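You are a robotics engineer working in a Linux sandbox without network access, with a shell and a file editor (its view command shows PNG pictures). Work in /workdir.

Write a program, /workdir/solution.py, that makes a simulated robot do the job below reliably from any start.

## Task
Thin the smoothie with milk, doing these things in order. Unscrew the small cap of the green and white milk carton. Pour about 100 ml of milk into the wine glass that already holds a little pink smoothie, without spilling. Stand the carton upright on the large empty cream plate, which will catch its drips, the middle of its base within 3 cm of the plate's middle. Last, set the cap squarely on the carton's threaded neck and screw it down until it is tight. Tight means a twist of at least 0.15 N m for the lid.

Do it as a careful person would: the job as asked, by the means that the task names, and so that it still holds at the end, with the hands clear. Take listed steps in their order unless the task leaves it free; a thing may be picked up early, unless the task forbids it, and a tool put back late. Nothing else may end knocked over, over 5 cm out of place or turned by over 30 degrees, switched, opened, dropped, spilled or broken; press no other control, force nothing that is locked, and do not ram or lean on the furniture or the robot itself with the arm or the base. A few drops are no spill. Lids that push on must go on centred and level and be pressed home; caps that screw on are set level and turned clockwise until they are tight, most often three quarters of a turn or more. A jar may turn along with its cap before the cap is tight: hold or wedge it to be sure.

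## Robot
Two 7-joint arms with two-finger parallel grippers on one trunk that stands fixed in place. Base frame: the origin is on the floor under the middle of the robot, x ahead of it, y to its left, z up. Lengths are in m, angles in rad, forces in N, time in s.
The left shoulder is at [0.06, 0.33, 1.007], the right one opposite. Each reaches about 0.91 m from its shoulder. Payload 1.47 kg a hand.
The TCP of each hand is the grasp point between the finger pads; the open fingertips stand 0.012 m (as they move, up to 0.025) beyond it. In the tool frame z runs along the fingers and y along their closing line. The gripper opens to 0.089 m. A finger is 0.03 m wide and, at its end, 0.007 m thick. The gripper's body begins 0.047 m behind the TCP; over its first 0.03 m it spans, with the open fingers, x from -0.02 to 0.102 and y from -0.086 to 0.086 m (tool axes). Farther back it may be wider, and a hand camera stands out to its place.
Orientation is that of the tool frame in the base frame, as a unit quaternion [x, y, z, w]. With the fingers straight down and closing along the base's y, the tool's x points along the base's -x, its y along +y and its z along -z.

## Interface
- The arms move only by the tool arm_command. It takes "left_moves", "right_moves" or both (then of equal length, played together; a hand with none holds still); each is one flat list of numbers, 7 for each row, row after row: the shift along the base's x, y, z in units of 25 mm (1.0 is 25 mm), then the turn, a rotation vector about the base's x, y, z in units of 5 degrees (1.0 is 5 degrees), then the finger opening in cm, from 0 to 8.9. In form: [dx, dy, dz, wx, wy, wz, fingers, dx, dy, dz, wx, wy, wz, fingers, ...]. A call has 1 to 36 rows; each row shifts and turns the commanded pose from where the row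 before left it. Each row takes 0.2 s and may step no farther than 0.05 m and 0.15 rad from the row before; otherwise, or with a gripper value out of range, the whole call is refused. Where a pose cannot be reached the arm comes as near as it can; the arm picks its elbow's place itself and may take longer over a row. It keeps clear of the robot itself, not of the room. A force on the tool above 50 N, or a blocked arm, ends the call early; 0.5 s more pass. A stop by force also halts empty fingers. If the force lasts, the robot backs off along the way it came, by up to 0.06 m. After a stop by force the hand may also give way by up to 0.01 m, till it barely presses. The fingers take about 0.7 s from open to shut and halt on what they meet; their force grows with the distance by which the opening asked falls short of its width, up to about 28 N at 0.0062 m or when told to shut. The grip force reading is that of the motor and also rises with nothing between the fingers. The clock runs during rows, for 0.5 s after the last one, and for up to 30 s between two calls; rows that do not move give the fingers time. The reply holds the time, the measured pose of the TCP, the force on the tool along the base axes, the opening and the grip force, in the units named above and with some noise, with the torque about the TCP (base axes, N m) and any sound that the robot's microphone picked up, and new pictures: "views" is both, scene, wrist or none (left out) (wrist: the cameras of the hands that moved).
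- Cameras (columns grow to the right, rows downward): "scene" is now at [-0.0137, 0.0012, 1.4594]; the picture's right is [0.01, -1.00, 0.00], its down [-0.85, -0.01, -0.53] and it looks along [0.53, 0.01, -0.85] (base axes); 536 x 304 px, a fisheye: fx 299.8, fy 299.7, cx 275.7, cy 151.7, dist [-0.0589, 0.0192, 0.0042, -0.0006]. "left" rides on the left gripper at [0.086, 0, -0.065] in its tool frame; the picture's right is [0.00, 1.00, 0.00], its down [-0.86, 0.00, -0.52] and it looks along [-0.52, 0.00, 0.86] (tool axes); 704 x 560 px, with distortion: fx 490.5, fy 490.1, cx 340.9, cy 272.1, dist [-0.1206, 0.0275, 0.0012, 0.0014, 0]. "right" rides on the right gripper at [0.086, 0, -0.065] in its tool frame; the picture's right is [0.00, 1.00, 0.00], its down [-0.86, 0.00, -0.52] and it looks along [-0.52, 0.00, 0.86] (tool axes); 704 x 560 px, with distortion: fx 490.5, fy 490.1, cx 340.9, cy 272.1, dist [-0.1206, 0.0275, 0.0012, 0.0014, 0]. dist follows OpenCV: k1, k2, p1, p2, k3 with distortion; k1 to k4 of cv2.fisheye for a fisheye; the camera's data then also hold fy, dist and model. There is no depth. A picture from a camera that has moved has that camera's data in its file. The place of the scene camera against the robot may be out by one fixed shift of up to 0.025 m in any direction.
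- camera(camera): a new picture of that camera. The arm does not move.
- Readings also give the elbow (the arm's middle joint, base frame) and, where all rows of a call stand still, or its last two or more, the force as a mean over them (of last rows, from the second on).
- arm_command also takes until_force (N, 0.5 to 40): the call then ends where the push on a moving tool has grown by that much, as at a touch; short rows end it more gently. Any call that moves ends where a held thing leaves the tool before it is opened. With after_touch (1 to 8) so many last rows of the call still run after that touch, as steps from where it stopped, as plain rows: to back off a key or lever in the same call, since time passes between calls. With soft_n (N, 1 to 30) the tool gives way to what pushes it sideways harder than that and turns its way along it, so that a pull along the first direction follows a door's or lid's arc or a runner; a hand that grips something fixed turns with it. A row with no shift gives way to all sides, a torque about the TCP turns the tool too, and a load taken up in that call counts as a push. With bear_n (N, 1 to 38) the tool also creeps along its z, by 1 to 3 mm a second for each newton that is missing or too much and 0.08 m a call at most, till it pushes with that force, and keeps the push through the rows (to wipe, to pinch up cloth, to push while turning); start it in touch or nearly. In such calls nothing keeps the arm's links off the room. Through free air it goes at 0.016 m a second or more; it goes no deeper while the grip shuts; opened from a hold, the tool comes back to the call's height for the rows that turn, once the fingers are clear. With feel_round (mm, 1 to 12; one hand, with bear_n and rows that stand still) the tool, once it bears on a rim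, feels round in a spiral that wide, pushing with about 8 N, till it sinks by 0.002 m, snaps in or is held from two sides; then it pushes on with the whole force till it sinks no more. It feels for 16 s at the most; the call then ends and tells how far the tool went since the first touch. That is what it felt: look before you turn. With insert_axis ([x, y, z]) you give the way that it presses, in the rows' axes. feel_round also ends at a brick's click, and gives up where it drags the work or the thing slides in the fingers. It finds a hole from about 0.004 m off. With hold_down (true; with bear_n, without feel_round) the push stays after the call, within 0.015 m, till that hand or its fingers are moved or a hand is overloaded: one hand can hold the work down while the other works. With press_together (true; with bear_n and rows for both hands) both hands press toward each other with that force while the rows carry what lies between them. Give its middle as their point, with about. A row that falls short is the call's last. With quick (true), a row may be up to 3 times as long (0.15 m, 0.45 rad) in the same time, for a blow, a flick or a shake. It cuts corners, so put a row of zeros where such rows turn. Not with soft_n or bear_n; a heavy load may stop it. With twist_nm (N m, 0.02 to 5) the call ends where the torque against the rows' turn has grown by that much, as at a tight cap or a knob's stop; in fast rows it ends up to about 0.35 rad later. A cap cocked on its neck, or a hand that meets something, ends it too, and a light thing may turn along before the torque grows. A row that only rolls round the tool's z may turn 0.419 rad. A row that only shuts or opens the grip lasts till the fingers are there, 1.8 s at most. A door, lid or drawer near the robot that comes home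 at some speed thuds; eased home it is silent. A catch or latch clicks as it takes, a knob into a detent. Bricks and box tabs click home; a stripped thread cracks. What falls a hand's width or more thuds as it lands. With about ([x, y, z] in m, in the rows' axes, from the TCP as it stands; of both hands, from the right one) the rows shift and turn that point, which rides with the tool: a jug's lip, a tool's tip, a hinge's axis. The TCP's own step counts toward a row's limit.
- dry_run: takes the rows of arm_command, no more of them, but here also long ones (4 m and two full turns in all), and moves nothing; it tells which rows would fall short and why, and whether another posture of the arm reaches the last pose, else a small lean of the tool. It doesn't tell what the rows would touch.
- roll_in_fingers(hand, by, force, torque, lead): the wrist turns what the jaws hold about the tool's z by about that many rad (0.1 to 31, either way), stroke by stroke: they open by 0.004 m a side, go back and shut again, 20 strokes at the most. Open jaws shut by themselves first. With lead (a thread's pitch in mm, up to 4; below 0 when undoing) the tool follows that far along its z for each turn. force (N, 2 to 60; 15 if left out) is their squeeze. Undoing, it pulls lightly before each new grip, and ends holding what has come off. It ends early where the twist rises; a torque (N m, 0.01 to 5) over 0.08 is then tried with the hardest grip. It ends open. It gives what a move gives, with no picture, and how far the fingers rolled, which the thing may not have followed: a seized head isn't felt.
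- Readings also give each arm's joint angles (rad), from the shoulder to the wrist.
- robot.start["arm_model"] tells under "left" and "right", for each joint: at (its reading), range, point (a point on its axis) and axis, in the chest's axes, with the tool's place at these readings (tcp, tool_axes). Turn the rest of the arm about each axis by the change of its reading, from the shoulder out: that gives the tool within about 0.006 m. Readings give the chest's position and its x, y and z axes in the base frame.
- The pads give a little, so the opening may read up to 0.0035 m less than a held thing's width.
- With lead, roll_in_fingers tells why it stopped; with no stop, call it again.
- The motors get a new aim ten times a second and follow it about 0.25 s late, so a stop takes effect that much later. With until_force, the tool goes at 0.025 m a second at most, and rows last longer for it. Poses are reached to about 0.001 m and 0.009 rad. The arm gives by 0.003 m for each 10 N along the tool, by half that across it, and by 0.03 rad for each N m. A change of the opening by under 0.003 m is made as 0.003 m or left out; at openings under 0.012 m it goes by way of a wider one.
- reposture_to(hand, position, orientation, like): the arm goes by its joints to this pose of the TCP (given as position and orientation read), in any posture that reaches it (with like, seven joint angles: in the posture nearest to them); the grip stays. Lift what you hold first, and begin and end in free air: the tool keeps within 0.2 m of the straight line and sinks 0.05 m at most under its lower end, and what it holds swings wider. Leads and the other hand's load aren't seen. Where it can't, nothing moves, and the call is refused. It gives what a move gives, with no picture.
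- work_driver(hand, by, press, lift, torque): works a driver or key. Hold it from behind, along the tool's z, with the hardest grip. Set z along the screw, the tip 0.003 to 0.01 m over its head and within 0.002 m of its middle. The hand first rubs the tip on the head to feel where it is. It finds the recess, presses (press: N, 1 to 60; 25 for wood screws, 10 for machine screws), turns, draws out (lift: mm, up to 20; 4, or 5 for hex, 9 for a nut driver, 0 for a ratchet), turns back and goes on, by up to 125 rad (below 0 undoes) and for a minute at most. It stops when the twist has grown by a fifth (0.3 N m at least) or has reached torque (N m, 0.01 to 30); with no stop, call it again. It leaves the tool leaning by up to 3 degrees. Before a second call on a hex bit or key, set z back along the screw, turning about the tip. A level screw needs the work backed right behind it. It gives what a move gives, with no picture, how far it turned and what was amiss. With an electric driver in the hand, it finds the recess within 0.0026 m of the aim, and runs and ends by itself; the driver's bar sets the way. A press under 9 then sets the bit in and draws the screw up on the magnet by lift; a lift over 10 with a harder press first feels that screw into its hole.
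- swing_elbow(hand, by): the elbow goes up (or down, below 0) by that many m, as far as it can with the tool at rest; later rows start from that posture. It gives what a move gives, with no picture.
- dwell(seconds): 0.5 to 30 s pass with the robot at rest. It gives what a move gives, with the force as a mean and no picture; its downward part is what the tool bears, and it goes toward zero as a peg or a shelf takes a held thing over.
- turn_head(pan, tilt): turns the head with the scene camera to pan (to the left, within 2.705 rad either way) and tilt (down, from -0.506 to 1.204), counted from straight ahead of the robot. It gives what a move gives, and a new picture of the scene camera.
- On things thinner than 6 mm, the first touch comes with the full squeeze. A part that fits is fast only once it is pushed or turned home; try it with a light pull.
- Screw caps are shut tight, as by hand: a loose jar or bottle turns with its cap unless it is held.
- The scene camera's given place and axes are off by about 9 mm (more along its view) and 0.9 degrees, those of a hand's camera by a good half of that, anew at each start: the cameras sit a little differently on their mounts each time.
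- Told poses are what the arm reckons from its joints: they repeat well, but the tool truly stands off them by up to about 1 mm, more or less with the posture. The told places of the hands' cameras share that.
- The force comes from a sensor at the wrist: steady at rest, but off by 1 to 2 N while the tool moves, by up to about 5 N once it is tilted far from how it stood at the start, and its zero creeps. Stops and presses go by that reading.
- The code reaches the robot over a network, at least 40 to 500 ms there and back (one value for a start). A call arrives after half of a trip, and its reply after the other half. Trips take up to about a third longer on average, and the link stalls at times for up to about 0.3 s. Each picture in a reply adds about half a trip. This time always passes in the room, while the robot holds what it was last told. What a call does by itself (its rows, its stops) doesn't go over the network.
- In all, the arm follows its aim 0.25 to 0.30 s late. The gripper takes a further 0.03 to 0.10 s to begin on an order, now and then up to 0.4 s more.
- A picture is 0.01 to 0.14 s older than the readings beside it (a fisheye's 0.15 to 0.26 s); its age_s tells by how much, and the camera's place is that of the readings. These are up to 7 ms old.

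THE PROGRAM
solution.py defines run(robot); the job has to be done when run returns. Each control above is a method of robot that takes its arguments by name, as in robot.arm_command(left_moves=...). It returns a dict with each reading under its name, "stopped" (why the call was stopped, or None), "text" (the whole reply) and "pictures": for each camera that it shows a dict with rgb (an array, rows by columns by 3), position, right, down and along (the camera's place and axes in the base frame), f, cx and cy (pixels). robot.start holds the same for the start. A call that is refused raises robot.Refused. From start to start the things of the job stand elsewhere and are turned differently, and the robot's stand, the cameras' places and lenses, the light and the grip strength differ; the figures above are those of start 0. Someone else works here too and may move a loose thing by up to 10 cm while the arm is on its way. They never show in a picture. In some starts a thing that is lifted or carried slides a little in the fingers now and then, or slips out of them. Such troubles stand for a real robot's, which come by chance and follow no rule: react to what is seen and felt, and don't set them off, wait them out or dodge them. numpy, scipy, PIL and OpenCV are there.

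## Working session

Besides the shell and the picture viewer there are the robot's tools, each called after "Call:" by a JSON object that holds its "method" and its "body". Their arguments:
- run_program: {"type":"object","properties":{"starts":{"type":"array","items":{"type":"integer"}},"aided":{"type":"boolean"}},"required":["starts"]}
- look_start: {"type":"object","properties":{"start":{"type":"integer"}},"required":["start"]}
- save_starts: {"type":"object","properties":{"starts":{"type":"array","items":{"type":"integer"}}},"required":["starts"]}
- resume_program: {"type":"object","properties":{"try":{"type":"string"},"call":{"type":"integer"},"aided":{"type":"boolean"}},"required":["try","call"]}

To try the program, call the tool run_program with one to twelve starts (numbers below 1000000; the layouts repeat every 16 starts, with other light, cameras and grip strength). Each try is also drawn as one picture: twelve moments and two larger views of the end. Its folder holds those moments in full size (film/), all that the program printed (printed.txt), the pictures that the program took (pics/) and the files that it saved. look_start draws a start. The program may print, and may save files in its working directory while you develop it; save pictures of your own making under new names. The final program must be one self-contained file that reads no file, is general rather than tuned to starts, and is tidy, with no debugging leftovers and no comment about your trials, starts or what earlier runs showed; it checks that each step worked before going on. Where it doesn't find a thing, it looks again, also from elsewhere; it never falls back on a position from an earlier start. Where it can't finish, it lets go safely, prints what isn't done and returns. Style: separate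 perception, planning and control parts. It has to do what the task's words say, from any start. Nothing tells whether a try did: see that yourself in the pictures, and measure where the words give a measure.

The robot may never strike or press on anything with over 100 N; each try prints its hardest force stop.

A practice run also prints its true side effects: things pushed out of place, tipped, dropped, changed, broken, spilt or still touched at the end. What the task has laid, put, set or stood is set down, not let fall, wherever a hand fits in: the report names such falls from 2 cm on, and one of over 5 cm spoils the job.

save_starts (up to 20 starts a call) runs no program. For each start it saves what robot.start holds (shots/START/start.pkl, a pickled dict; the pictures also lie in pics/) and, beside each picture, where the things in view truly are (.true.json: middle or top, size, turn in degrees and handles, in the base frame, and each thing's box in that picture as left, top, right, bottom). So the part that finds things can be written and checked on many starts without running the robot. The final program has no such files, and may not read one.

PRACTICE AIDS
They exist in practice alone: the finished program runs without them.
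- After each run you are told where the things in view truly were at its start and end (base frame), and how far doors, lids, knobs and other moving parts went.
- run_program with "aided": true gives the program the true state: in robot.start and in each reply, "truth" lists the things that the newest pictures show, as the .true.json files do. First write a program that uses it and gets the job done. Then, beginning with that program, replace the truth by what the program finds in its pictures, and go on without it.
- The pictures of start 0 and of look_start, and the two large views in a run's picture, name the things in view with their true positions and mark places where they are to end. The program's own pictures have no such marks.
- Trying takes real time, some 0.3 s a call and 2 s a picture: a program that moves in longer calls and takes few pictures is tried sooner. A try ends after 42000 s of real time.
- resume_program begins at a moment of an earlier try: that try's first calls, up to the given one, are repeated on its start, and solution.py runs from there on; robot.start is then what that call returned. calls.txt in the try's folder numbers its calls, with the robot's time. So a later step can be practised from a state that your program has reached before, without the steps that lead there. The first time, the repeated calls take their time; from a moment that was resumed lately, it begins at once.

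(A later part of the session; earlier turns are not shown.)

View /workdir/v/a.png

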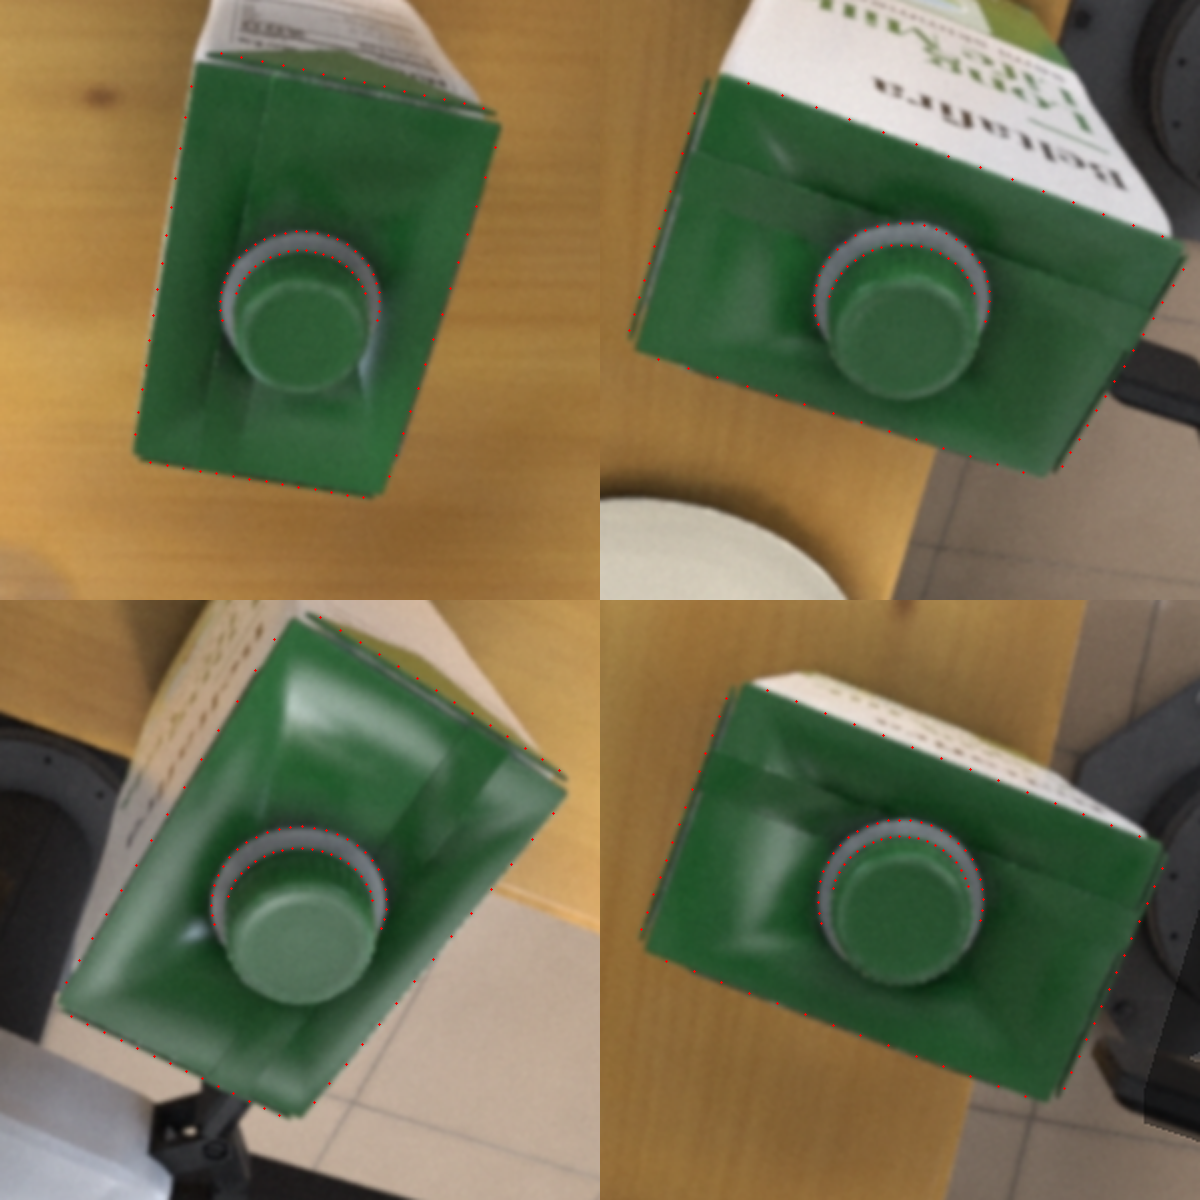

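```bash
cd /workdir; ls -la . src dev runs; cat src/00_head.py src/05_const.py src/10_geometry.py
```

```text
.:
total 56
drwxr-xr-x  9 agent agent  4096 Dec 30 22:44 .
drwxr-xr-x 22 root  root   4096 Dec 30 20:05 ..
drwxr-xr-x  2 agent agent  4096 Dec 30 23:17 dev
drwxr-xr-x  2 agent agent  4096 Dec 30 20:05 pics
drwxr-xr-x  7 agent agent  4096 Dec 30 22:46 runs
drwxr-xr-x 34 agent agent  4096 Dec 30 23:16 shots
-rw-r--r--  1 agent agent 18053 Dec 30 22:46 solution.py
drwxr-xr-x  2 agent agent  4096 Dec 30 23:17 src
drwxr-xr-x  3 agent agent  4096 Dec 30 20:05 start0
drwxr-xr-x  2 agent agent  4096 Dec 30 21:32 v

dev:
total 76
drwxr-xr-x 2 agent agent 4096 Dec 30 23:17 .
drwxr-xr-x 9 agent agent 4096 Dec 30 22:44 ..
-rw-r--r-- 1 agent agent 7177 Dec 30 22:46 c1.py
-rw-r--r-- 1 agent agent 1552 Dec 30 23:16 col.py
-rw-r--r-- 1 agent agent 1605 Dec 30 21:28 e1.py
-rw-r--r-- 1 agent agent  849 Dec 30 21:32 e2.py
-rw-r--r-- 1 agent agent 1788 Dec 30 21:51 e3.py
-rw-r--r-- 1 agent agent 1222 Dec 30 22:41 e4.py
-rw-r--r-- 1 agent agent 2038 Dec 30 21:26 kin.py
-rw-r--r-- 1 agent agent  279 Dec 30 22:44 layouts.py
-rw-r--r-- 1 agent agent 1226 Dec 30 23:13 lg.py
-rw-r--r-- 1 agent agent  426 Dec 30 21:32 mont.py
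-rw-r--r-- 1 agent agent 1888 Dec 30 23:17 pl.py
-rw-r--r-- 1 agent agent  993 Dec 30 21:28 post.py
-rw-r--r-- 1 agent agent 1107 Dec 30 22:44 post2.py
-rw-r--r-- 1 agent agent 1121 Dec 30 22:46 spy.py
-rw-r--r-- 1 agent agent  960 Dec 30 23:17 t1.py
-rw-r--r-- 1 agent agent 2844 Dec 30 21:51 xlib.py

runs:
total 28
drwxr-xr-x 7 agent agent 4096 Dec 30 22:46 .
drwxr-xr-x 9 agent agent 4096 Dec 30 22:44 ..
drwxr-xr-x 4 agent agent 4096 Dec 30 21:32 002_start9
drwxr-xr-x 4 agent agent 4096 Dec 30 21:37 003_start9
drwxr-xr-x 4 agent agent 4096 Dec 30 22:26 004_start9
drwxr-xr-x 4 agent agent 4096 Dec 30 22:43 005_start9
drwxr-xr-x 4 agent agent 4096 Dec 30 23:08 006_start0

src:
total 44
drwxr-xr-x 2 agent agent 4096 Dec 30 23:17 .
drwxr-xr-x 9 agent agent 4096 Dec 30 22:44 ..
-rw-r--r-- 1 agent agent  179 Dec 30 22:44 00_head.py
-rw-r--r-- 1 agent agent  180 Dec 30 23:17 05_const.py
-rw-r--r-- 1 agent agent 4272 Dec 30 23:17 10_geometry.py
-rw-r--r-- 1 agent agent 9747 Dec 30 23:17 20_view.py
-rw-r--r-- 1 agent agent 5464 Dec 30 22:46 50_control.py
import cv2
import numpy as np
from scipy import ndimage
from scipy.optimize import least_squares
from scipy.spatial import ConvexHull
from scipy.spatial.transform import Rotation

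# Sizes are in metres, angles in radians, forces in newtons.
ROW_TIME = 0.2
OPEN = 0.089
WOOD = np.array([168.0, 127.0, 67.0])
MOUNT_SPREAD = np.array([0.004] * 3 + [0.008] * 3)

# ---------------------------------------------------------------------------
# Geometry
# ---------------------------------------------------------------------------

UP = np.array([0.0, 0.0, 1.0])


def unit(v):
    return np.asarray(v, float) / np.linalg.norm(v)


def wrap(angle, period=2 * np.pi):
    return (angle + period / 2) % period - period / 2


def turn(rotvec):
    return cv2.Rodrigues(np.asarray(rotvec, float))[0]


def rotvec_of(R):
    return Rotation.from_matrix(R).as_rotvec()


def level_dir(heading):
    return np.array([np.cos(heading), np.sin(heading), 0.0])


def heading_of(v):
    return np.arctan2(v[1], v[0])


def at_height(p, z):
    return np.array([p[0], p[1], z], float)


def level_distance(a, b):
    return float(np.hypot(a[0] - b[0], a[1] - b[1]))


def tool_down(heading):
    """Fingers straight down, the camera's side of the hand toward the heading."""
    x = level_dir(heading)
    return np.column_stack([x, np.cross(-UP, x), -UP])


def tool_level(heading, tilt=0.0):
    """Fingers level along the heading, camera on top, then rolled to the left by tilt."""
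    z = level_dir(heading)
    return turn(-tilt * z) @ np.column_stack([UP, np.cross(z, UP), z])


def ring(radius, z=0.0, n=48):
    a = np.arange(n) * 2 * np.pi / n
    return np.column_stack([radius * np.cos(a), radius * np.sin(a), np.full(n, z)])


def lattice(xs, ys, zs):
    return np.stack(np.meshgrid(xs, ys, zs, indexing="ij"), -1).reshape(-1, 3).astype(float)


class Kinematics:
    """One arm's chain of joints, from the model that the robot gives."""

    def __init__(self, model, chest, chest_axes):
        A = np.array(chest_axes).T
        self.rest = np.array(model["at"])
        self.low, self.high = np.array(model["range"]).T
        self.points = np.array(model["point"]) @ A.T + chest
        self.axes = np.array([unit(A @ a) for a in model["axis"]])
        self.tcp = A @ model["tcp"] + chest
        self.tool = Rotation.from_matrix(A @ np.array(model["tool_axes"]).T).as_matrix()
        self.shoulder = self.points[0]

    def forward(self, q):
        """TCP, tool axes, and a point and the axis of each joint."""
        R, t = np.eye(3), np.zeros(3)
        points, axes = np.empty((7, 3)), np.empty((7, 3))
        for i in range(7):
            points[i], axes[i] = R @ self.points[i] + t, R @ self.axes[i]
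            R = R @ turn(self.axes[i] * (q[i] - self.rest[i]))
            t = points[i] - R @ self.points[i]
        return R @ self.tcp + t, R @ self.tool, points, axes

    def margin(self, q):
        """How far the nearest joint is from an end of its range."""
        return float(min((q - self.low).min(), (self.high - q).min()))

    def solve(self, p, R, seed, steps=60):
        """Joint angles for a pose, near the seed and away from the joints' ends; or None."""
        q = np.clip(seed, self.low, self.high)
        for i in range(steps):
            tcp, tool, points, axes = self.forward(q)
            error = np.r_[p - tcp, 0.25 * rotvec_of(R @ tool.T)]
            J = np.vstack([np.cross(axes, tcp - points).T, 0.25 * axes.T])
            inverse = J.T @ np.linalg.inv(J @ J.T + 1e-4 * np.eye(6))
            step = inverse @ error
            if i < steps - 12:
                away = np.maximum(self.low + 0.6 - q, 0) - np.maximum(q - self.high + 0.6, 0)
                wish = 0.5 * away + 0.05 * (seed - q)
                step += wish - inverse @ (J @ wish)
            size = np.abs(step).max()
            if size < 1e-3:
                break
            q = np.clip(q + step * min(1.0, 0.3 / size), self.low, self.high)
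        return q if np.linalg.norm(error) < 1.5e-3 else None

    def skeleton(self, q):
        """Points along the links, from the shoulder to the gripper's body."""
        tcp, tool, points, _ = self.forward(q)
        wrist_axis = tcp - 0.247 * tool[:, 2]
        corners = [points[0], points[2], points[3], points[4], wrist_axis, tcp - 0.07 * tool[:, 2]]
        return np.vstack([np.linspace(a, b, 2 + int(np.linalg.norm(b - a) / 0.04))
                          for a, b in zip(corners, corners[1:])])


def finger_reach(gap):
    """How far the fingertips stand beyond the TCP at this opening."""
    return np.sqrt(0.055 ** 2 - (gap / 2 - 0.009) ** 2) - 0.030
```

```bash
cd /workdir; cat src/20_view.py src/50_control.py
```

```text
# ---------------------------------------------------------------------------
# Perception: pictures and outlines
# ---------------------------------------------------------------------------


class Camera:
    """What has been learnt about a hand's camera: its colour cast and its seat on the mount."""

    def __init__(self):
        self.gains = None
        self.mount_error = np.zeros(6)      # shift and turn, in the camera's own axes

    def balance(self, rgb):
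        """Sets the colour gains so that the wooden table top has its usual colour."""
        pixels = rgb[::4, ::4].reshape(-1, 3).astype(float) + 1
        wood = (pixels[:, 0] > 1.1 * pixels[:, 1]) & (pixels[:, 1] > 1.45 * pixels[:, 2])
        self.gains = WOOD / np.median(pixels[wood], axis=0) if wood.mean() > 0.1 else None


class View:
    """A picture from a hand's camera, and the way between its pixels and the base frame."""

    def __init__(self, picture, camera, tool_position, tool_axes, gap):
        if camera.gains is None:
            camera.balance(picture["rgb"])
        gains = np.ones(3) if camera.gains is None else camera.gains
        self.rgb = cv2.GaussianBlur((picture["rgb"] * gains).astype(np.float32), (0, 0), 0.8)
        self.camera, self.tool_position, self.tool_axes, self.gap = camera, tool_position, tool_axes, gap
        self.told_origin = np.array(picture["position"], float)
        self.told_frame = Rotation.from_matrix(
            np.column_stack([picture["right"], picture["down"], picture["along"]])).as_matrix()
        self.focal = np.array([picture["f"], picture.get("fy", picture["f"])])
        self.centre = np.array([picture["cx"], picture["cy"]])
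        self.dist = np.array(picture.get("dist", np.zeros(5)), float)
        self.size = np.array(self.rgb.shape[1::-1])
        self.images = {}

    def pose(self, mount_error=None):
        error = self.camera.mount_error if mount_error is None else mount_error
        return self.told_origin + self.told_frame @ error[:3], self.told_frame @ turn(error[3:])

    @property
    def origin(self):
        return self.pose()[0]

    def project(self, points, mount_error=None):
        origin, frame = self.pose(mount_error)
        p = (np.atleast_2d(points) - origin) @ frame
        x, y = np.clip(p[:, :2] / np.maximum(p[:, 2:], 1e-4), -3, 3).T
        k1, k2, p1, p2, k3 = self.dist
        r2 = x * x + y * y
        radial = 1 + r2 * (k1 + r2 * (k2 + r2 * k3))
        bent = np.column_stack([x * radial + 2 * p1 * x * y + p2 * (r2 + 2 * x * x),
                                y * radial + p1 * (r2 + 2 * y * y) + 2 * p2 * x * y])
        return bent * self.focal + self.centre

    def on_plane(self, pixels, point, normal=UP):
        """Where the rays of these pixels meet a plane."""
        flat = ((np.atleast_2d(pixels) - self.centre) / self.focal).reshape(-1, 1, 2)
        flat = cv2.undistortPoints(flat, np.eye(3), self.dist)[:, 0]
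        origin, frame = self.pose()
        rays = np.column_stack([flat, np.ones(len(flat))]) @ frame.T
        return origin + rays * ((point - origin) @ normal / (rays @ normal))[:, None]

    def image(self, name):
        """A colour measure or a mask of the whole picture."""
        if name not in self.images:
            made = self.unhidden() if name == "unhidden" else COLOURS[name](*cv2.split(self.rgb + 6))
            self.images[name] = made.astype(np.float32)
        return self.images[name]

    def unhidden(self):
        """The pixels that the hand's own fingers leave free."""
        free = np.ones(self.rgb.shape[:2], np.uint8)
        inner, tip = self.gap / 2, finger_reach(self.gap)
        for side in (-1, 1):
            finger = np.vstack([
                lattice([-0.016, 0.016], [inner - 0.001, inner + 0.009], [tip + 0.002, -0.035]),
                lattice([-0.016, 0.016], [inner + 0.022], [tip - 0.026, -0.035]),
                lattice([0.016], [inner + 0.045], [-0.03])]) * [1, side, 1]
            pixels = self.project(self.tool_position + finger @ self.tool_axes.T)
            cv2.fillConvexPoly(free, cv2.convexHull(pixels.astype(np.int32)), 0)
        dark = cv2.dilate((self.rgb.max(axis=2) < 60).astype(np.uint8), np.ones((7, 7)))
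        beside = cv2.erode(free, np.ones((61, 61))) == 0
        return (free > 0) & ~(beside & (dark > 0) & (self.image("green") == 0))

    def sample(self, name, pixels):
        """The named image at these pixels; 0 outside the picture."""
        values = ndimage.map_coordinates(self.image(name), pixels.reshape(-1, 2).T[::-1], order=1)
        return values.reshape(pixels.shape[:-1])

    def shows(self, name, points):
        """For each point, whether it has the named colour, and whether it is in sight at all."""
        pixels = self.project(points)
        seen = self.sample("unhidden", pixels) > 0.9
        return self.sample(name, pixels) * seen, seen

    def share(self, name, points):
        """The share of the points in sight that have the named colour."""
        has, seen = self.shows(name, points)
        return has.sum() / max(seen.sum(), 1)


COLOURS = {
    # masks
    "green": lambda r, g, b: (g > 1.2 * r) & (g > 1.08 * b),
    "wood": lambda r, g, b: (r > 1.15 * g) & (r < 1.6 * g) & (g > 1.55 * b),
    "cream": lambda r, g, b: (r < 1.17 * g) & (g < 1.08 * r) & (g < 1.3 * b) & (b < g) & (g > 120),
    "white": lambda r, g, b: (r < 1.25 * g) & (g < 1.15 * r) & (g < 1.35 * b) & (g > 70),
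    "pink": lambda r, g, b: (r > 1.25 * g) & (r < 2.1 * g) & (b > 1.02 * g),
    # measures that drop at the outline of a thing
    "greenness": lambda r, g, b: g - r,
    "paleness": lambda r, g, b: b,
    "pinkness": lambda r, g, b: 2 * (b - g),
}


class Outline:
    """A closed flat curve on a thing, inside which a colour measure is higher than outside.

    With side, only that part counts whose outward direction has a cosine within these
    bounds to the way toward the camera: the rest lies behind the thing itself.
    """

    def __init__(self, points, measure, side=(-1.0, 1.0), least_step=4.0):
        self.points, self.measure, self.side, self.least_step = points, measure, side, least_step

    def match(self, view, width, mount_error=None):
        """Looks for the edge across the curve, width pixels to either side.

        Gives the indices of the points that found one, the edge's pixels, the curve's
        outward normals in the picture, and the number of points that were in sight.
        """
        pixels = view.project(self.points, mount_error)
        along = np.roll(pixels, -1, 0) - np.roll(pixels, 1, 0)
        normals = along[:, ::-1] * [1, -1] / (np.linalg.norm(along, axis=1)[:, None] + 1e-9)
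        normals *= np.sign(np.sum(normals * (pixels - pixels.mean(0))))
        offsets = np.arange(-width - 2, width + 3, dtype=float)
        lines = pixels[:, None] + offsets[:, None] * normals[:, None]
        profile = view.sample(self.measure, lines)
        free = view.sample("unhidden", lines) > 0.99
        drop = (profile[:, :-2] - profile[:, 2:]) * (free[:, :-2] & free[:, 2:])
        nearness = np.exp(-0.5 * (offsets[2:-2] / (0.8 * width)) ** 2)
        best = np.argmax(drop[:, 1:-1] * nearness, axis=1) + 1
        before, peak, after = (drop[np.arange(len(best)), best + k] for k in (-1, 0, 1))
        shift = offsets[best + 1] + 0.5 * (before - after) / np.minimum(before - 2 * peak + after, -1e-6)
        in_sight = free[:, width + 2] & self.on_side(view.origin)
        found = np.flatnonzero(in_sight & (peak > self.least_step) & (peak >= np.maximum(before, after)))
        return found, pixels[found] + shift[found, None] * normals[found], normals[found], in_sight.sum()

    def on_side(self, eye):
        middle = self.points.mean(0)
        outward = self.points - middle
        axis = unit(np.cross(outward[0], outward[len(outward) // 4]))
        toward = eye - middle
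        cosine = outward @ unit(toward - axis * (toward @ axis)) / np.linalg.norm(outward, axis=1)
        return (cosine >= self.side[0] - 1e-6) & (cosine <= self.side[1] + 1e-6)


def fit_outlines(views, model, guess, spread, widths, calibrate=False, tolerance=1.5):
    """Adjusts the numbers of model(numbers) -> outlines till these lie on edges in the views.

    spread tells how far each number may be from its guess. With calibrate, the seat of the
    views' camera is adjusted too. Gives the numbers, the share of each outline that lies on
    an edge, and the camera's seat.
    """
    n = len(guess)
    if calibrate:
        guess, spread = np.r_[guess, np.zeros(6)], np.r_[spread, MOUNT_SPREAD]
    guess, spread = np.array(guess, float), np.array(spread, float)
    x = guess.copy()
    if calibrate:
        x[n:] = views[0].camera.mount_error

    def seat(x):
        return x[n:] if calibrate else None

    def misses(x, matches):
        outlines = model(x[:n])
        return [np.sum((view.project(outlines[k].points[found], seat(x)) - edges) * normals, axis=1)
                for view, k, found, edges, normals, _ in matches]

    for width in widths:
        matches = [(view, k, *outline.match(view, width, seat(x)))
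                   for view in views for k, outline in enumerate(model(x[:n]))]
        soft = max(0.7, width / 5)

        def cost(x):
            miss = np.concatenate(misses(x, matches)) / soft
            return np.r_[0.5 * np.sign(miss) * np.sqrt(np.log1p(miss ** 2)), (x - guess) / spread]

        x = least_squares(cost, x, x_scale=spread, max_nfev=15).x
    hits, in_sight = np.zeros((2, len(model(x[:n]))))
    for (_, k, *_, count), miss in zip(matches, misses(x, matches)):
        hits[k] += np.sum(np.abs(miss) < tolerance)
        in_sight[k] += count
    return x[:n], hits / np.maximum(in_sight, 12), x[n:]
# ---------------------------------------------------------------------------
# Control
# ---------------------------------------------------------------------------


class Trouble(Exception):
    """A step of the job cannot be finished."""


def floats(values):
    return [float(v) for v in values]


class Link:
    """The robot, and the newest readings that it has sent."""

    def __init__(self, robot):
        self.robot = robot
        self.readings = dict(robot.start)

    def call(self, control, **arguments):
        reply = getattr(self.robot, control)(**arguments)
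        self.readings.update(reply)
        return reply


class Hand:
    """One arm with its gripper and its camera."""

    def __init__(self, link, name):
        start = link.readings
        self.link, self.name = link, name
        self.arm = Kinematics(start["arm_model"][name], np.array(start["chest position"]),
                              start["chest axes"])
        self.asked_gap = OPEN
        self.mount_error = np.zeros(6)

    def reading(self, what):
        return self.link.readings[f"{self.name}_{what}"]

    @property
    def position(self):
        return np.array(self.reading("position"))

    @property
    def axes(self):
        return Rotation.from_quat(self.reading("orientation")).as_matrix()

    @property
    def joints(self):
        return np.array(self.reading("joint angles"))

    @property
    def gap(self):
        return self.reading("finger_gap")

    def in_tool(self, point):
        return self.axes.T @ (point - self.position)

    def in_base(self, point):
        return self.position + self.axes @ point

    def look(self):
        picture = self.link.call("camera", camera=self.name)["pictures"][self.name]
        return View(picture, self.position, self.axes, self.gap, self.mount_error)

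    def rows(self, poses):
        rows, (p0, R0) = [], (self.position, self.axes)
        for p, R in poses:
            rows.append(floats([*(p - p0) / 0.025, *np.degrees(rotvec_of(R @ R0.T)) / 5,
                                self.asked_gap * 100]))
            p0, R0 = p, R
        return rows

    def play(self, rows, **options):
        """Runs the rows; gives why they were stopped, or None."""
        for first in range(0, len(rows), 36):
            flat = [v for row in rows[first:first + 36] for v in row]
            reply = self.link.call("arm_command", **{f"{self.name}_moves": flat}, **options)
            if reply["stopped"]:
                return reply["stopped"]
        return None

    def move(self, p, R=None, speed=0.2, spin=0.7, about=np.zeros(3), **options):
        """Takes a point of the tool (the TCP if none is given) straight to p, easing in and out."""
        p0, R0 = self.in_base(about), self.axes
        w = np.zeros(3) if R is None else rotvec_of(R @ R0.T)
        angle = np.linalg.norm(w)
        length = np.linalg.norm(p - p0) + angle * np.linalg.norm(about)
        n = int(np.ceil(np.pi / 2 * max(length / speed, angle / spin, 1e-3) / ROW_TIME))
        shares = (1 - np.cos(np.pi * np.arange(1, n + 1) / n)) / 2
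        poses = [(p0 + s * (p - p0) - turn(s * w) @ R0 @ about, turn(s * w) @ R0) for s in shares]
        return self.play(self.rows(poses), **options)

    def go(self, p, R=None, **options):
        """Like move, but the pose has to be reached."""
        R = self.axes if R is None else R
        stopped = self.move(p, R, **options)
        if stopped or not self.is_at(p, R, options.get("about", np.zeros(3))):
            raise Trouble(f"the {self.name} hand did not get to its place ({stopped or 'out of reach'})")

    def is_at(self, p, R, about=np.zeros(3)):
        return (np.linalg.norm(self.in_base(about) - p) < 0.008
                and np.linalg.norm(rotvec_of(R @ self.axes.T)) < 0.05)

    def settle(self, p, R):
        """Takes out the last millimetre of a move."""
        for _ in range(3):
            if np.linalg.norm(self.position - p) < 0.0004 and np.linalg.norm(rotvec_of(R @ self.axes.T)) < 0.005:
                return
            self.move(p, R, speed=0.02, spin=0.1)

    def feel(self, shift, force, step=0.001):
        """Creeps by the shift till something pushes back; tells whether something did."""
        n = max(1, int(np.ceil(np.linalg.norm(shift) / step)))
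        p, R = self.position, self.axes
        poses = [(p + shift * (i + 1) / n, R) for i in range(n)]
        return self.play(self.rows(poses), until_force=force) is not None

    def stay(self, **options):
        return self.play(self.rows([(self.position, self.axes)] * 2), **options)

    def set_fingers(self, gap, **options):
        self.asked_gap = gap
        self.play(self.rows([(self.position, self.axes)]), **options)

    def mean_force(self, seconds=0.5):
        self.link.call("dwell", seconds=seconds)
        return np.array(self.reading("mean force"))

    def repose(self, p, R, joints):
        """Goes to a pose by the joints; tells whether the robot took it."""
        try:
            self.link.call("reposture_to", hand=self.name, position=floats(p), like=floats(joints),
                           orientation=floats(Rotation.from_matrix(R).as_quat()))
        except self.link.robot.Refused:
            return False
        return self.is_at(p, R)

    def roll(self, **arguments):
        reply = self.link.call("roll_in_fingers", hand=self.name, **arguments)
        return reply["stopped"] or "", reply.get("fingers rolled", 0.0)
```

```bash
cd /workdir; cat dev/spy.py dev/c1.py dev/lg.py dev/pl.py dev/layouts.py dev/t1.py
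```

```text
import pickle as _pk, time as _time
class Spy:
    """dev only: records replies, keeps the truth"""
    def __init__(s,robot):
        s._r=robot; s.start=robot.start; s.Refused=robot.Refused; s.log=[]; s.truth={}; s.tag=''; s.n=0; s._note('start',{},robot.start)
    def _note(s,name,kw,r):
        ts=r.get('truth') or []
        for t in ts:
            n=t['name']
            if n=='wine glass' and n in s.truth and t.get('yaw')==-90.0 and s.truth[n].get('yaw')!=-90.0: n='empty glass'
            s.truth[n]=t
        e={k:v for k,v in r.items() if k not in('text','pictures')}
        e['pics']={c:{k:(v if k!='rgb' else cv2.imencode('.png',v)[1]) for k,v in p.items()} for c,p in (r.get('pictures') or {}).items()}
        s.log.append(dict(call=name,kw=kw,tag=s.tag,reply=e,text=r.get('text','') if name!='camera' else ''))
    def __getattr__(s,name):
        def f(**kw):
            try: r=getattr(s._r,name)(**kw)
            except s.Refused as e:
                print('REFUSED',name,e); raise
            s._note(name,kw,r); return r
        return f
    def save(s): _pk.dump(s.log,open('log.pkl','wb'))
OPEN=0.089; ROW_TIME=0.2
class View:
    def __init__(s,*a): pass
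np.set_printoptions(precision=3,suppress=True,linewidth=200)
CAM_P=np.array([0.086,0,-0.065]); CAM_R=Rotation.from_matrix(np.array([[0,1,0],[-0.856,0,-0.517],[-0.517,0,0.856]]).T).as_matrix()
def cam_pose(eye,target,roll):
    a=unit(target-eye); right=turn(a*roll)@unit(np.cross(UP,a)); R=np.column_stack([right,np.cross(a,right),a])@CAM_R.T
    return eye-R@CAM_P,R
def best_posture(hand,poses):
    best=None; q0=hand.joints
    for i,(p,R,pen) in enumerate(poses):
        az=heading_of(p-hand.arm.shoulder)*(1 if hand.name=='right' else -1)
        for q7 in (-2,0,2):
            q=hand.arm.solve(p,R,np.array([az,0.3,0,1.4,0,1.4,q7]))
            if q is None: continue
            c=pen+4*max(0,0.5-hand.arm.margin(q))+0.05*np.abs(q-q0).sum()
            if best is None or c<best[0]: best=(c,p,R,q)
    return best[1:]
def run(robot):
    spy=Spy(robot)
    try: job(spy)
    finally: spy.save()
def job(spy):
    link=Link(spy); L=Hand(link,'left'); Rt=Hand(link,'right'); T=spy.truth; r=np.radians
    def tag(t,h=None):
        spy.tag=t
        if h: print(t,link.readings['time_s'],h.name,h.position,h.joints,'m%.2f'%h.arm.margin(h.joints),'low %.3f'%h.arm.skeleton(h.joints)[:,2].min(),h.gap,h.reading('grasp_force'))
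    def pic(h,t): tag(t,h); h.look()
    C=lambda: np.array(T['long life milk carton']['centre'])
    Y=lambda: r(T['long life milk carton']['yaw'])
    out=turn([0,-r(8),0])
    L.go(np.array([0.38,0.19,1.25]),out@tool_down(np.pi)); Rt.go(np.array([0.38,-0.19,1.25]),out@tool_down(np.pi))
    pic(L,'survey'); pic(Rt,'survey')
    L.go(np.array([0.33,0.33,1.25]),tool_down(r(215)))
    c=C(); pl=np.array(T['side plate']['centre'])
    spot=np.array([0.46,-0.11,0]) if pl[1]>0.1 else np.array([0.42,-0.14,0])
    hs=heading_of(spot-Rt.arm.shoulder)-r(38)
    high=at_height(c,1.12)-0.05*level_dir(heading_of(c-Rt.arm.shoulder))
    p,R,q=best_posture(Rt,[(high,tool_down(Y()+k*np.pi),0) for k in(0,1)])
    print('want',q,Rt.repose(p,R,q)); tag('high',Rt)
    Rt.go(at_height(C(),1.03),R); pic(Rt,'hover')
    Rt.go(at_height(C(),0.932),R,speed=0.08); pic(Rt,'around')
    f0=Rt.mean_force(); Rt.set_fingers(0.054); Rt.go(Rt.position+0.035*UP,speed=0.06); print('weight',Rt.mean_force()-f0); pic(Rt,'lifted')
    h0=heading_of(R[:,0]); opts=[]
    for k in(0,1):
        dh=wrap(hs+k*np.pi-h0); q=Rt.arm.solve(at_height(spot,0.967),tool_down(h0+dh),Rt.joints+np.r_[0,0,0,0,0,0,dh])
        if q is not None: opts.append((abs(dh)+10*max(0,0.5-Rt.arm.margin(q)),dh))
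    dh=min(opts)[1]
    Rt.go(at_height(spot,0.967),tool_down(h0+dh),speed=0.12); pic(Rt,'carried')
    Rt.go(at_height(spot,0.94),speed=0.06); print('touch',Rt.feel(-0.015*UP,2.5),Rt.position)
    Rt.set_fingers(OPEN); Rt.go(at_height(spot,1.15)); tag('released',Rt)
    Rs=tool_level(hs); z=Rs[:,2]; pre=at_height(spot,0.85)-0.10*z
    q=Rt.arm.solve(at_height(pre,1.12),Rs,np.array([-0.4,0.9,1.8,2.6,-2.1,2.2,2.1])); print('want',q,Rt.repose(at_height(pre,1.12),Rs,q)); tag('side high',Rt)
    Rt.go(pre,Rs); pic(Rt,'pre')
    az=heading_of(spot-L.arm.shoulder); cap=at_height(C(),0.966)
    L.go(cap+0.09*UP,tool_down(az+r(230))); pic(L,'cal0')
    L.go(cap+0.07*UP,tool_down(az+r(330))); pic(L,'cal1')
    L.go(cap+0.07*UP,tool_down(az+r(70))); pic(L,'cal2')
    R=tool_down(az+r(330)); Rp=turn(R[:,1]*r(25))@R
    L.go(cap+0.07*UP,R); L.go(cap+0.07*UP,Rp); pic(L,'cal3')
    L.go(cap+0.07*UP,R)
    Rs=tool_level(hs+wrap(Y()-hs,np.pi)); z=Rs[:,2]
    Rt.go(at_height(C(),0.85)-0.008*z,Rs,speed=0.08); pic(L,'around2'); f0=Rt.mean_force(1)
    Rt.set_fingers(0.054); pic(Rt,'held'); pic(L,'held')
    cap=at_height(np.array(T['lid']['centre']),0.966); neck=Rt.in_tool(at_height(cap,0.963))
    L.set_fingers(0.045); L.go(cap+0.016*UP,R,speed=0.06); L.settle(cap+0.016*UP,R); pic(L,'atcap')
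    L.set_fingers(0.02); pic(L,'capgrip'); pg=L.position
    print(L.roll(by=-12,force=30,lead=-3)); tag('unscrewed',L); L.asked_gap=0.02
    L.go(L.position+0.03*UP,speed=0.04); pic(L,'capoff'); print(T['lid'])
    L.go(L.position+0.08*UP); pic(L,'capup')
    g=at_height(np.array(T['wine glass']['centre']),0.89)
    def view(azs,el,dist):
        return best_posture(L,[(*cam_pose(g+dist*(np.cos(r(el))*level_dir(r(a))+np.sin(r(el))*UP),g,r(ro)),abs(ro)/200) for a in azs for ro in(-60,-30,0,30,60)])
    p,R,q=view([185],58,0.33); print('want',q,L.repose(p,R,q)); pic(L,'glass0')
    p,R,q=view([150],36,0.27); print('want',q,L.repose(p,R,q)); pic(L,'glass1')
    g=at_height(np.array(T['wine glass']['centre']),0.959)
    Rt.go(Rt.position+0.03*UP,speed=0.06); w=f0-Rt.mean_force(1); print('weight',w); pic(Rt,'lifted2')
    Rt.go(Rt.position+0.1*UP)
    hp=heading_of(g-Rt.arm.shoulder)-r(42); d=level_dir(hp+np.pi/2); lip=neck+[0,-0.01,0]
    Rt.go(Rt.position,tool_level(hp,r(60))); tag('tilted',Rt)
    Lp=g-0.008*d+0.03*UP
    Rt.go(Lp+0.05*UP,tool_level(hp,r(66)),about=lip,speed=0.12); tag('over',Rt)
    V=(w[2]/9.81*1000-35)/1.03; t0=90+(360-V)/27.7-5; t0=min(t0,90); print('V',V,t0)
    Rt.go(Lp+0.004*UP,tool_level(hp,r(t0-3)),about=lip,speed=0.05,spin=0.3); pic(L,'pour0')
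    fs=[]
    for k in range(3):
        Rt.move(Lp,tool_level(hp,r(t0-2+k)),about=lip,speed=0.03,spin=0.2); fs.append(Rt.mean_force()[2])
    fb=np.mean(fs); print('before',fs); t=t0; hist=[]
    while t<125:
        t+=0.7; Rt.move(Lp,tool_level(hp,r(t)),about=lip,speed=0.03,spin=0.2)
        f1=Rt.mean_force()[2]; spy.tag='pour %.1f'%t
        if len(hist)%2 or (hist and hist[-1]-fb>0.25): L.look()
        f2=Rt.mean_force()[2]; hist.append(f2); print('%.1f %.1f %.2f %.2f'%(t,link.readings['time_s'],f1-fb,f2-fb))
        if np.mean(hist[-2:])-fb>0.8: break
    fs=[]
    for k in range(3):
        Rt.move(Lp,tool_level(hp,r(t0-k)),about=lip,speed=0.03,spin=0.3); fs.append(Rt.mean_force()[2])
    print('poured',np.mean(fs)-fb); pic(L,'poured'); tag('poured',Rt)
    Rt.go(Lp+0.05*UP,tool_level(hp,r(60)),about=lip,speed=0.08)
    pic(L,'poured2')
    Rt.go(at_height(spot,0.98),tool_level(hp,r(60)),speed=0.15); Rt.go(at_height(spot,0.93),tool_level(hs))
    pl=np.array(T['side plate']['centre']); az=heading_of(pl-L.arm.shoulder)
    L.go(L.position+0.06*UP)
    p,R,q=best_posture(L,[(at_height(pl,1.14),tool_down(az+r(300)),0)]); print('want',q,L.repose(p,R,q)); pic(L,'plate')
    pl=np.array(T['side plate']['centre']); Rs=tool_level(heading_of(pl-Rt.arm.shoulder)-r(35))
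    Rt.go(at_height(pl,1.0),Rs,about=neck,speed=0.15); pic(L,'overplate'); tag('overplate',Rt)
    Rt.go(at_height(pl,0.982),Rs,about=neck,speed=0.05); print('touch',Rt.feel(-0.02*UP,2.5),Rt.position); tag('onplate',Rt); pic(L,'onplate')
    n=Rt.in_base(neck); print('neck',n,C())
    L.go(n+0.06*UP,R); pic(L,'neck'); L.go(n+0.033*UP,R,speed=0.05); L.settle(n+0.033*UP,R); pic(L,'neck2')
    print('touch',L.feel(-0.02*UP,3),L.position-n); pic(L,'seated'); print(T['lid'])
    print(L.roll(by=12,force=20,lead=3,torque=0.25)); print(L.position-n); L.set_fingers(0.05); L.go(L.position+0.1*UP); 
    Rt.set_fingers(OPEN); Rt.go(Rt.position-0.09*Rs[:,2],speed=0.1); pic(L,'end'); tag('end',Rt); print(T['lid'],T['long life milk carton'])
import pickle,sys,cv2,numpy as np
def load(run):
    L=pickle.load(open(f'/workdir/runs/{run}/log.pkl','rb'))
    return L
def img(p): return cv2.imdecode(p['rgb'],1)
def pics(L,tag,cam=None):
    out=[]
    for e in L:
        if e['tag'].startswith(tag):
            for c,p in e['reply']['pics'].items():
                if cam in(None,c) and e['call']=='camera': q=dict(p); q['rgb']=img(p); q['tag']=e['tag']; q['cam']=c; q['reply']=e['reply']; out.append(q)
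    return out
def sheet(ims,out,cols=3,sc=0.75,labels=None):
    ims=[cv2.resize(i,None,fx=sc,fy=sc,interpolation=cv2.INTER_AREA if sc<1 else cv2.INTER_CUBIC) for i in ims]
    h=max(i.shape[0] for i in ims); w=max(i.shape[1] for i in ims)
    W=np.zeros((h*((len(ims)+cols-1)//cols),w*cols,3),np.uint8)
    for k,i in enumerate(ims):
        i=np.ascontiguousarray(i)
        if labels: cv2.putText(i,labels[k],(3,14),0,0.45,(255,255,0),1)
        W[(k//cols)*h:(k//cols)*h+i.shape[0],(k%cols)*w:(k%cols)*w+i.shape[1]]=i
    cv2.imwrite(out,W[...,::-1])
if __name__=='__main__':
    L=load(sys.argv[1]); P=[p for t in sys.argv[4:] for p in pics(L,t)]
    sheet([p['rgb'] for p in P],'/workdir/v/a.png',int(sys.argv[2]),float(sys.argv[3]),[p['tag'] for p in P])
import glob as _g
for _f in sorted(_g.glob('/workdir/src/[0-4]*.py')): exec(compile(open(_f).read(),_f,'exec'))
from lg import load,img,sheet
from layouts import *
np.set_printoptions(precision=4,suppress=True,linewidth=200)
def views(run,cams=None):
    L=load(run); cams=cams or {'left':Camera(),'right':Camera()}; out=[]; st={}; T={}
    for e in L:
        r=e['reply']; st.update(r)
        for t in r.get('truth') or []:
            if t['name']!='wine glass' or 'wine glass' not in T or t['yaw']!=-90.0: T[t['name']]=t
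        if e['call']=='start': continue
        for c,p in r['pics'].items():
            if c=='scene': continue
            q=dict(p); q['rgb']=img(p)
            v=View(q,cams[c],np.array(st[c+'_position']),Rotation.from_quat(st[c+'_orientation']).as_matrix(),st[c+'_finger_gap'])
            v.tag=e['tag']; v.cam=c; v.T=dict(T); v.st=dict(st); v.raw=q['rgb']; out.append(v)
    return out
def sel(V,tag,cam=None): return [v for v in V if v.tag.startswith(tag) and cam in(None,v.cam)]
def shot(s):
    d=start(s); out=[]
    for c in('left','right'):
        v=View(d['pictures'][c],Camera(),np.array(d[c+'_position']),Rotation.from_quat(d[c+'_orientation']).as_matrix(),d[c+'_finger_gap']); v.raw=d['pictures'][c]['rgb']; out.append(v)
    return out
def draw(v,outlines,crop=None,z=2,err=None):
    im=np.clip(v.rgb*(0.6+0.4*v.image('unhidden')[...,None]),0,255).astype(np.uint8)
    allp=np.vstack([v.project(o.points,err) for o in outlines]); c=allp.mean(0).round().astype(int)
    x0,y0=(0,0) if crop is None else np.clip(c-crop//2,0,v.size-crop)
    if crop: im=im[y0:y0+crop,x0:x0+crop]
    im=cv2.resize(im,None,fx=z,fy=z,interpolation=cv2.INTER_CUBIC)
    for o in outlines:
        for p in v.project(o.points,err)[o.on_side(v.origin)]:
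            cv2.circle(im,tuple(int(k) for k in ((p-[x0,y0]+0.5)*z-0.5).round()),1,(255,0,0),-1)
    return im
import json,glob,pickle,numpy as np
def layout(s):
    T={}
    for f in glob.glob(f'/workdir/shots/{s%16}/pics/*.true.json'):
        for t in json.load(open(f))['things']: T[t['name']]=t
    return T
def start(s): return pickle.load(open(f'/workdir/shots/{s}/start.pkl','rb'))
from pl import *
V=views('006_start0')
for v in V[:22]:
    w=v.image('wood')>0
    print(v.tag,v.cam,np.median(v.rgb[w],0).round() if w.any() else None,(v.tool_axes.T@(v.told_origin-v.tool_position)),v.tool_axes.T@v.told_frame[:,2])
cal=sel(V,'cal'); c=np.array(cal[0].T['lid']['centre']); yaw=np.radians(cal[0].T['lid']['yaw']); print(c,yaw)
def rect(a,b,z,n=14):
    t=np.linspace(-0.85,0.85,n); o=np.ones(n)
    return np.column_stack([np.r_[a*o,-a*t,-a*o,a*t],np.r_[b*t,b*o,-b*t,-b*o],np.full(4*n,z)])
def model(x):
    R=turn([0,0,x[3]]); P=lambda p:x[:3]+p@R.T
    return [Outline(P(rect(x[4],x[5],x[6])+[x[11],x[12],0]),'greenness'),Outline(P(ring(x[7],0)),'paleness',(-0.3,1)),Outline(P(ring(x[8],x[9])),'greenness',(0.2,1))]
g=[c[0],c[1],0.953,yaw,0.045,0.030,-0.003,0.017,0.0135,0.002,0,0,0]
x,q,e=fit_outlines(cal,model,g,[.01,.01,.01,.1]+[.003]*9,(20,12,8,5,3,3),True); print(x,q,e)
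sheet([draw(v,model(x),300,2,e) for v in cal],'../v/a.png',2,1)
```

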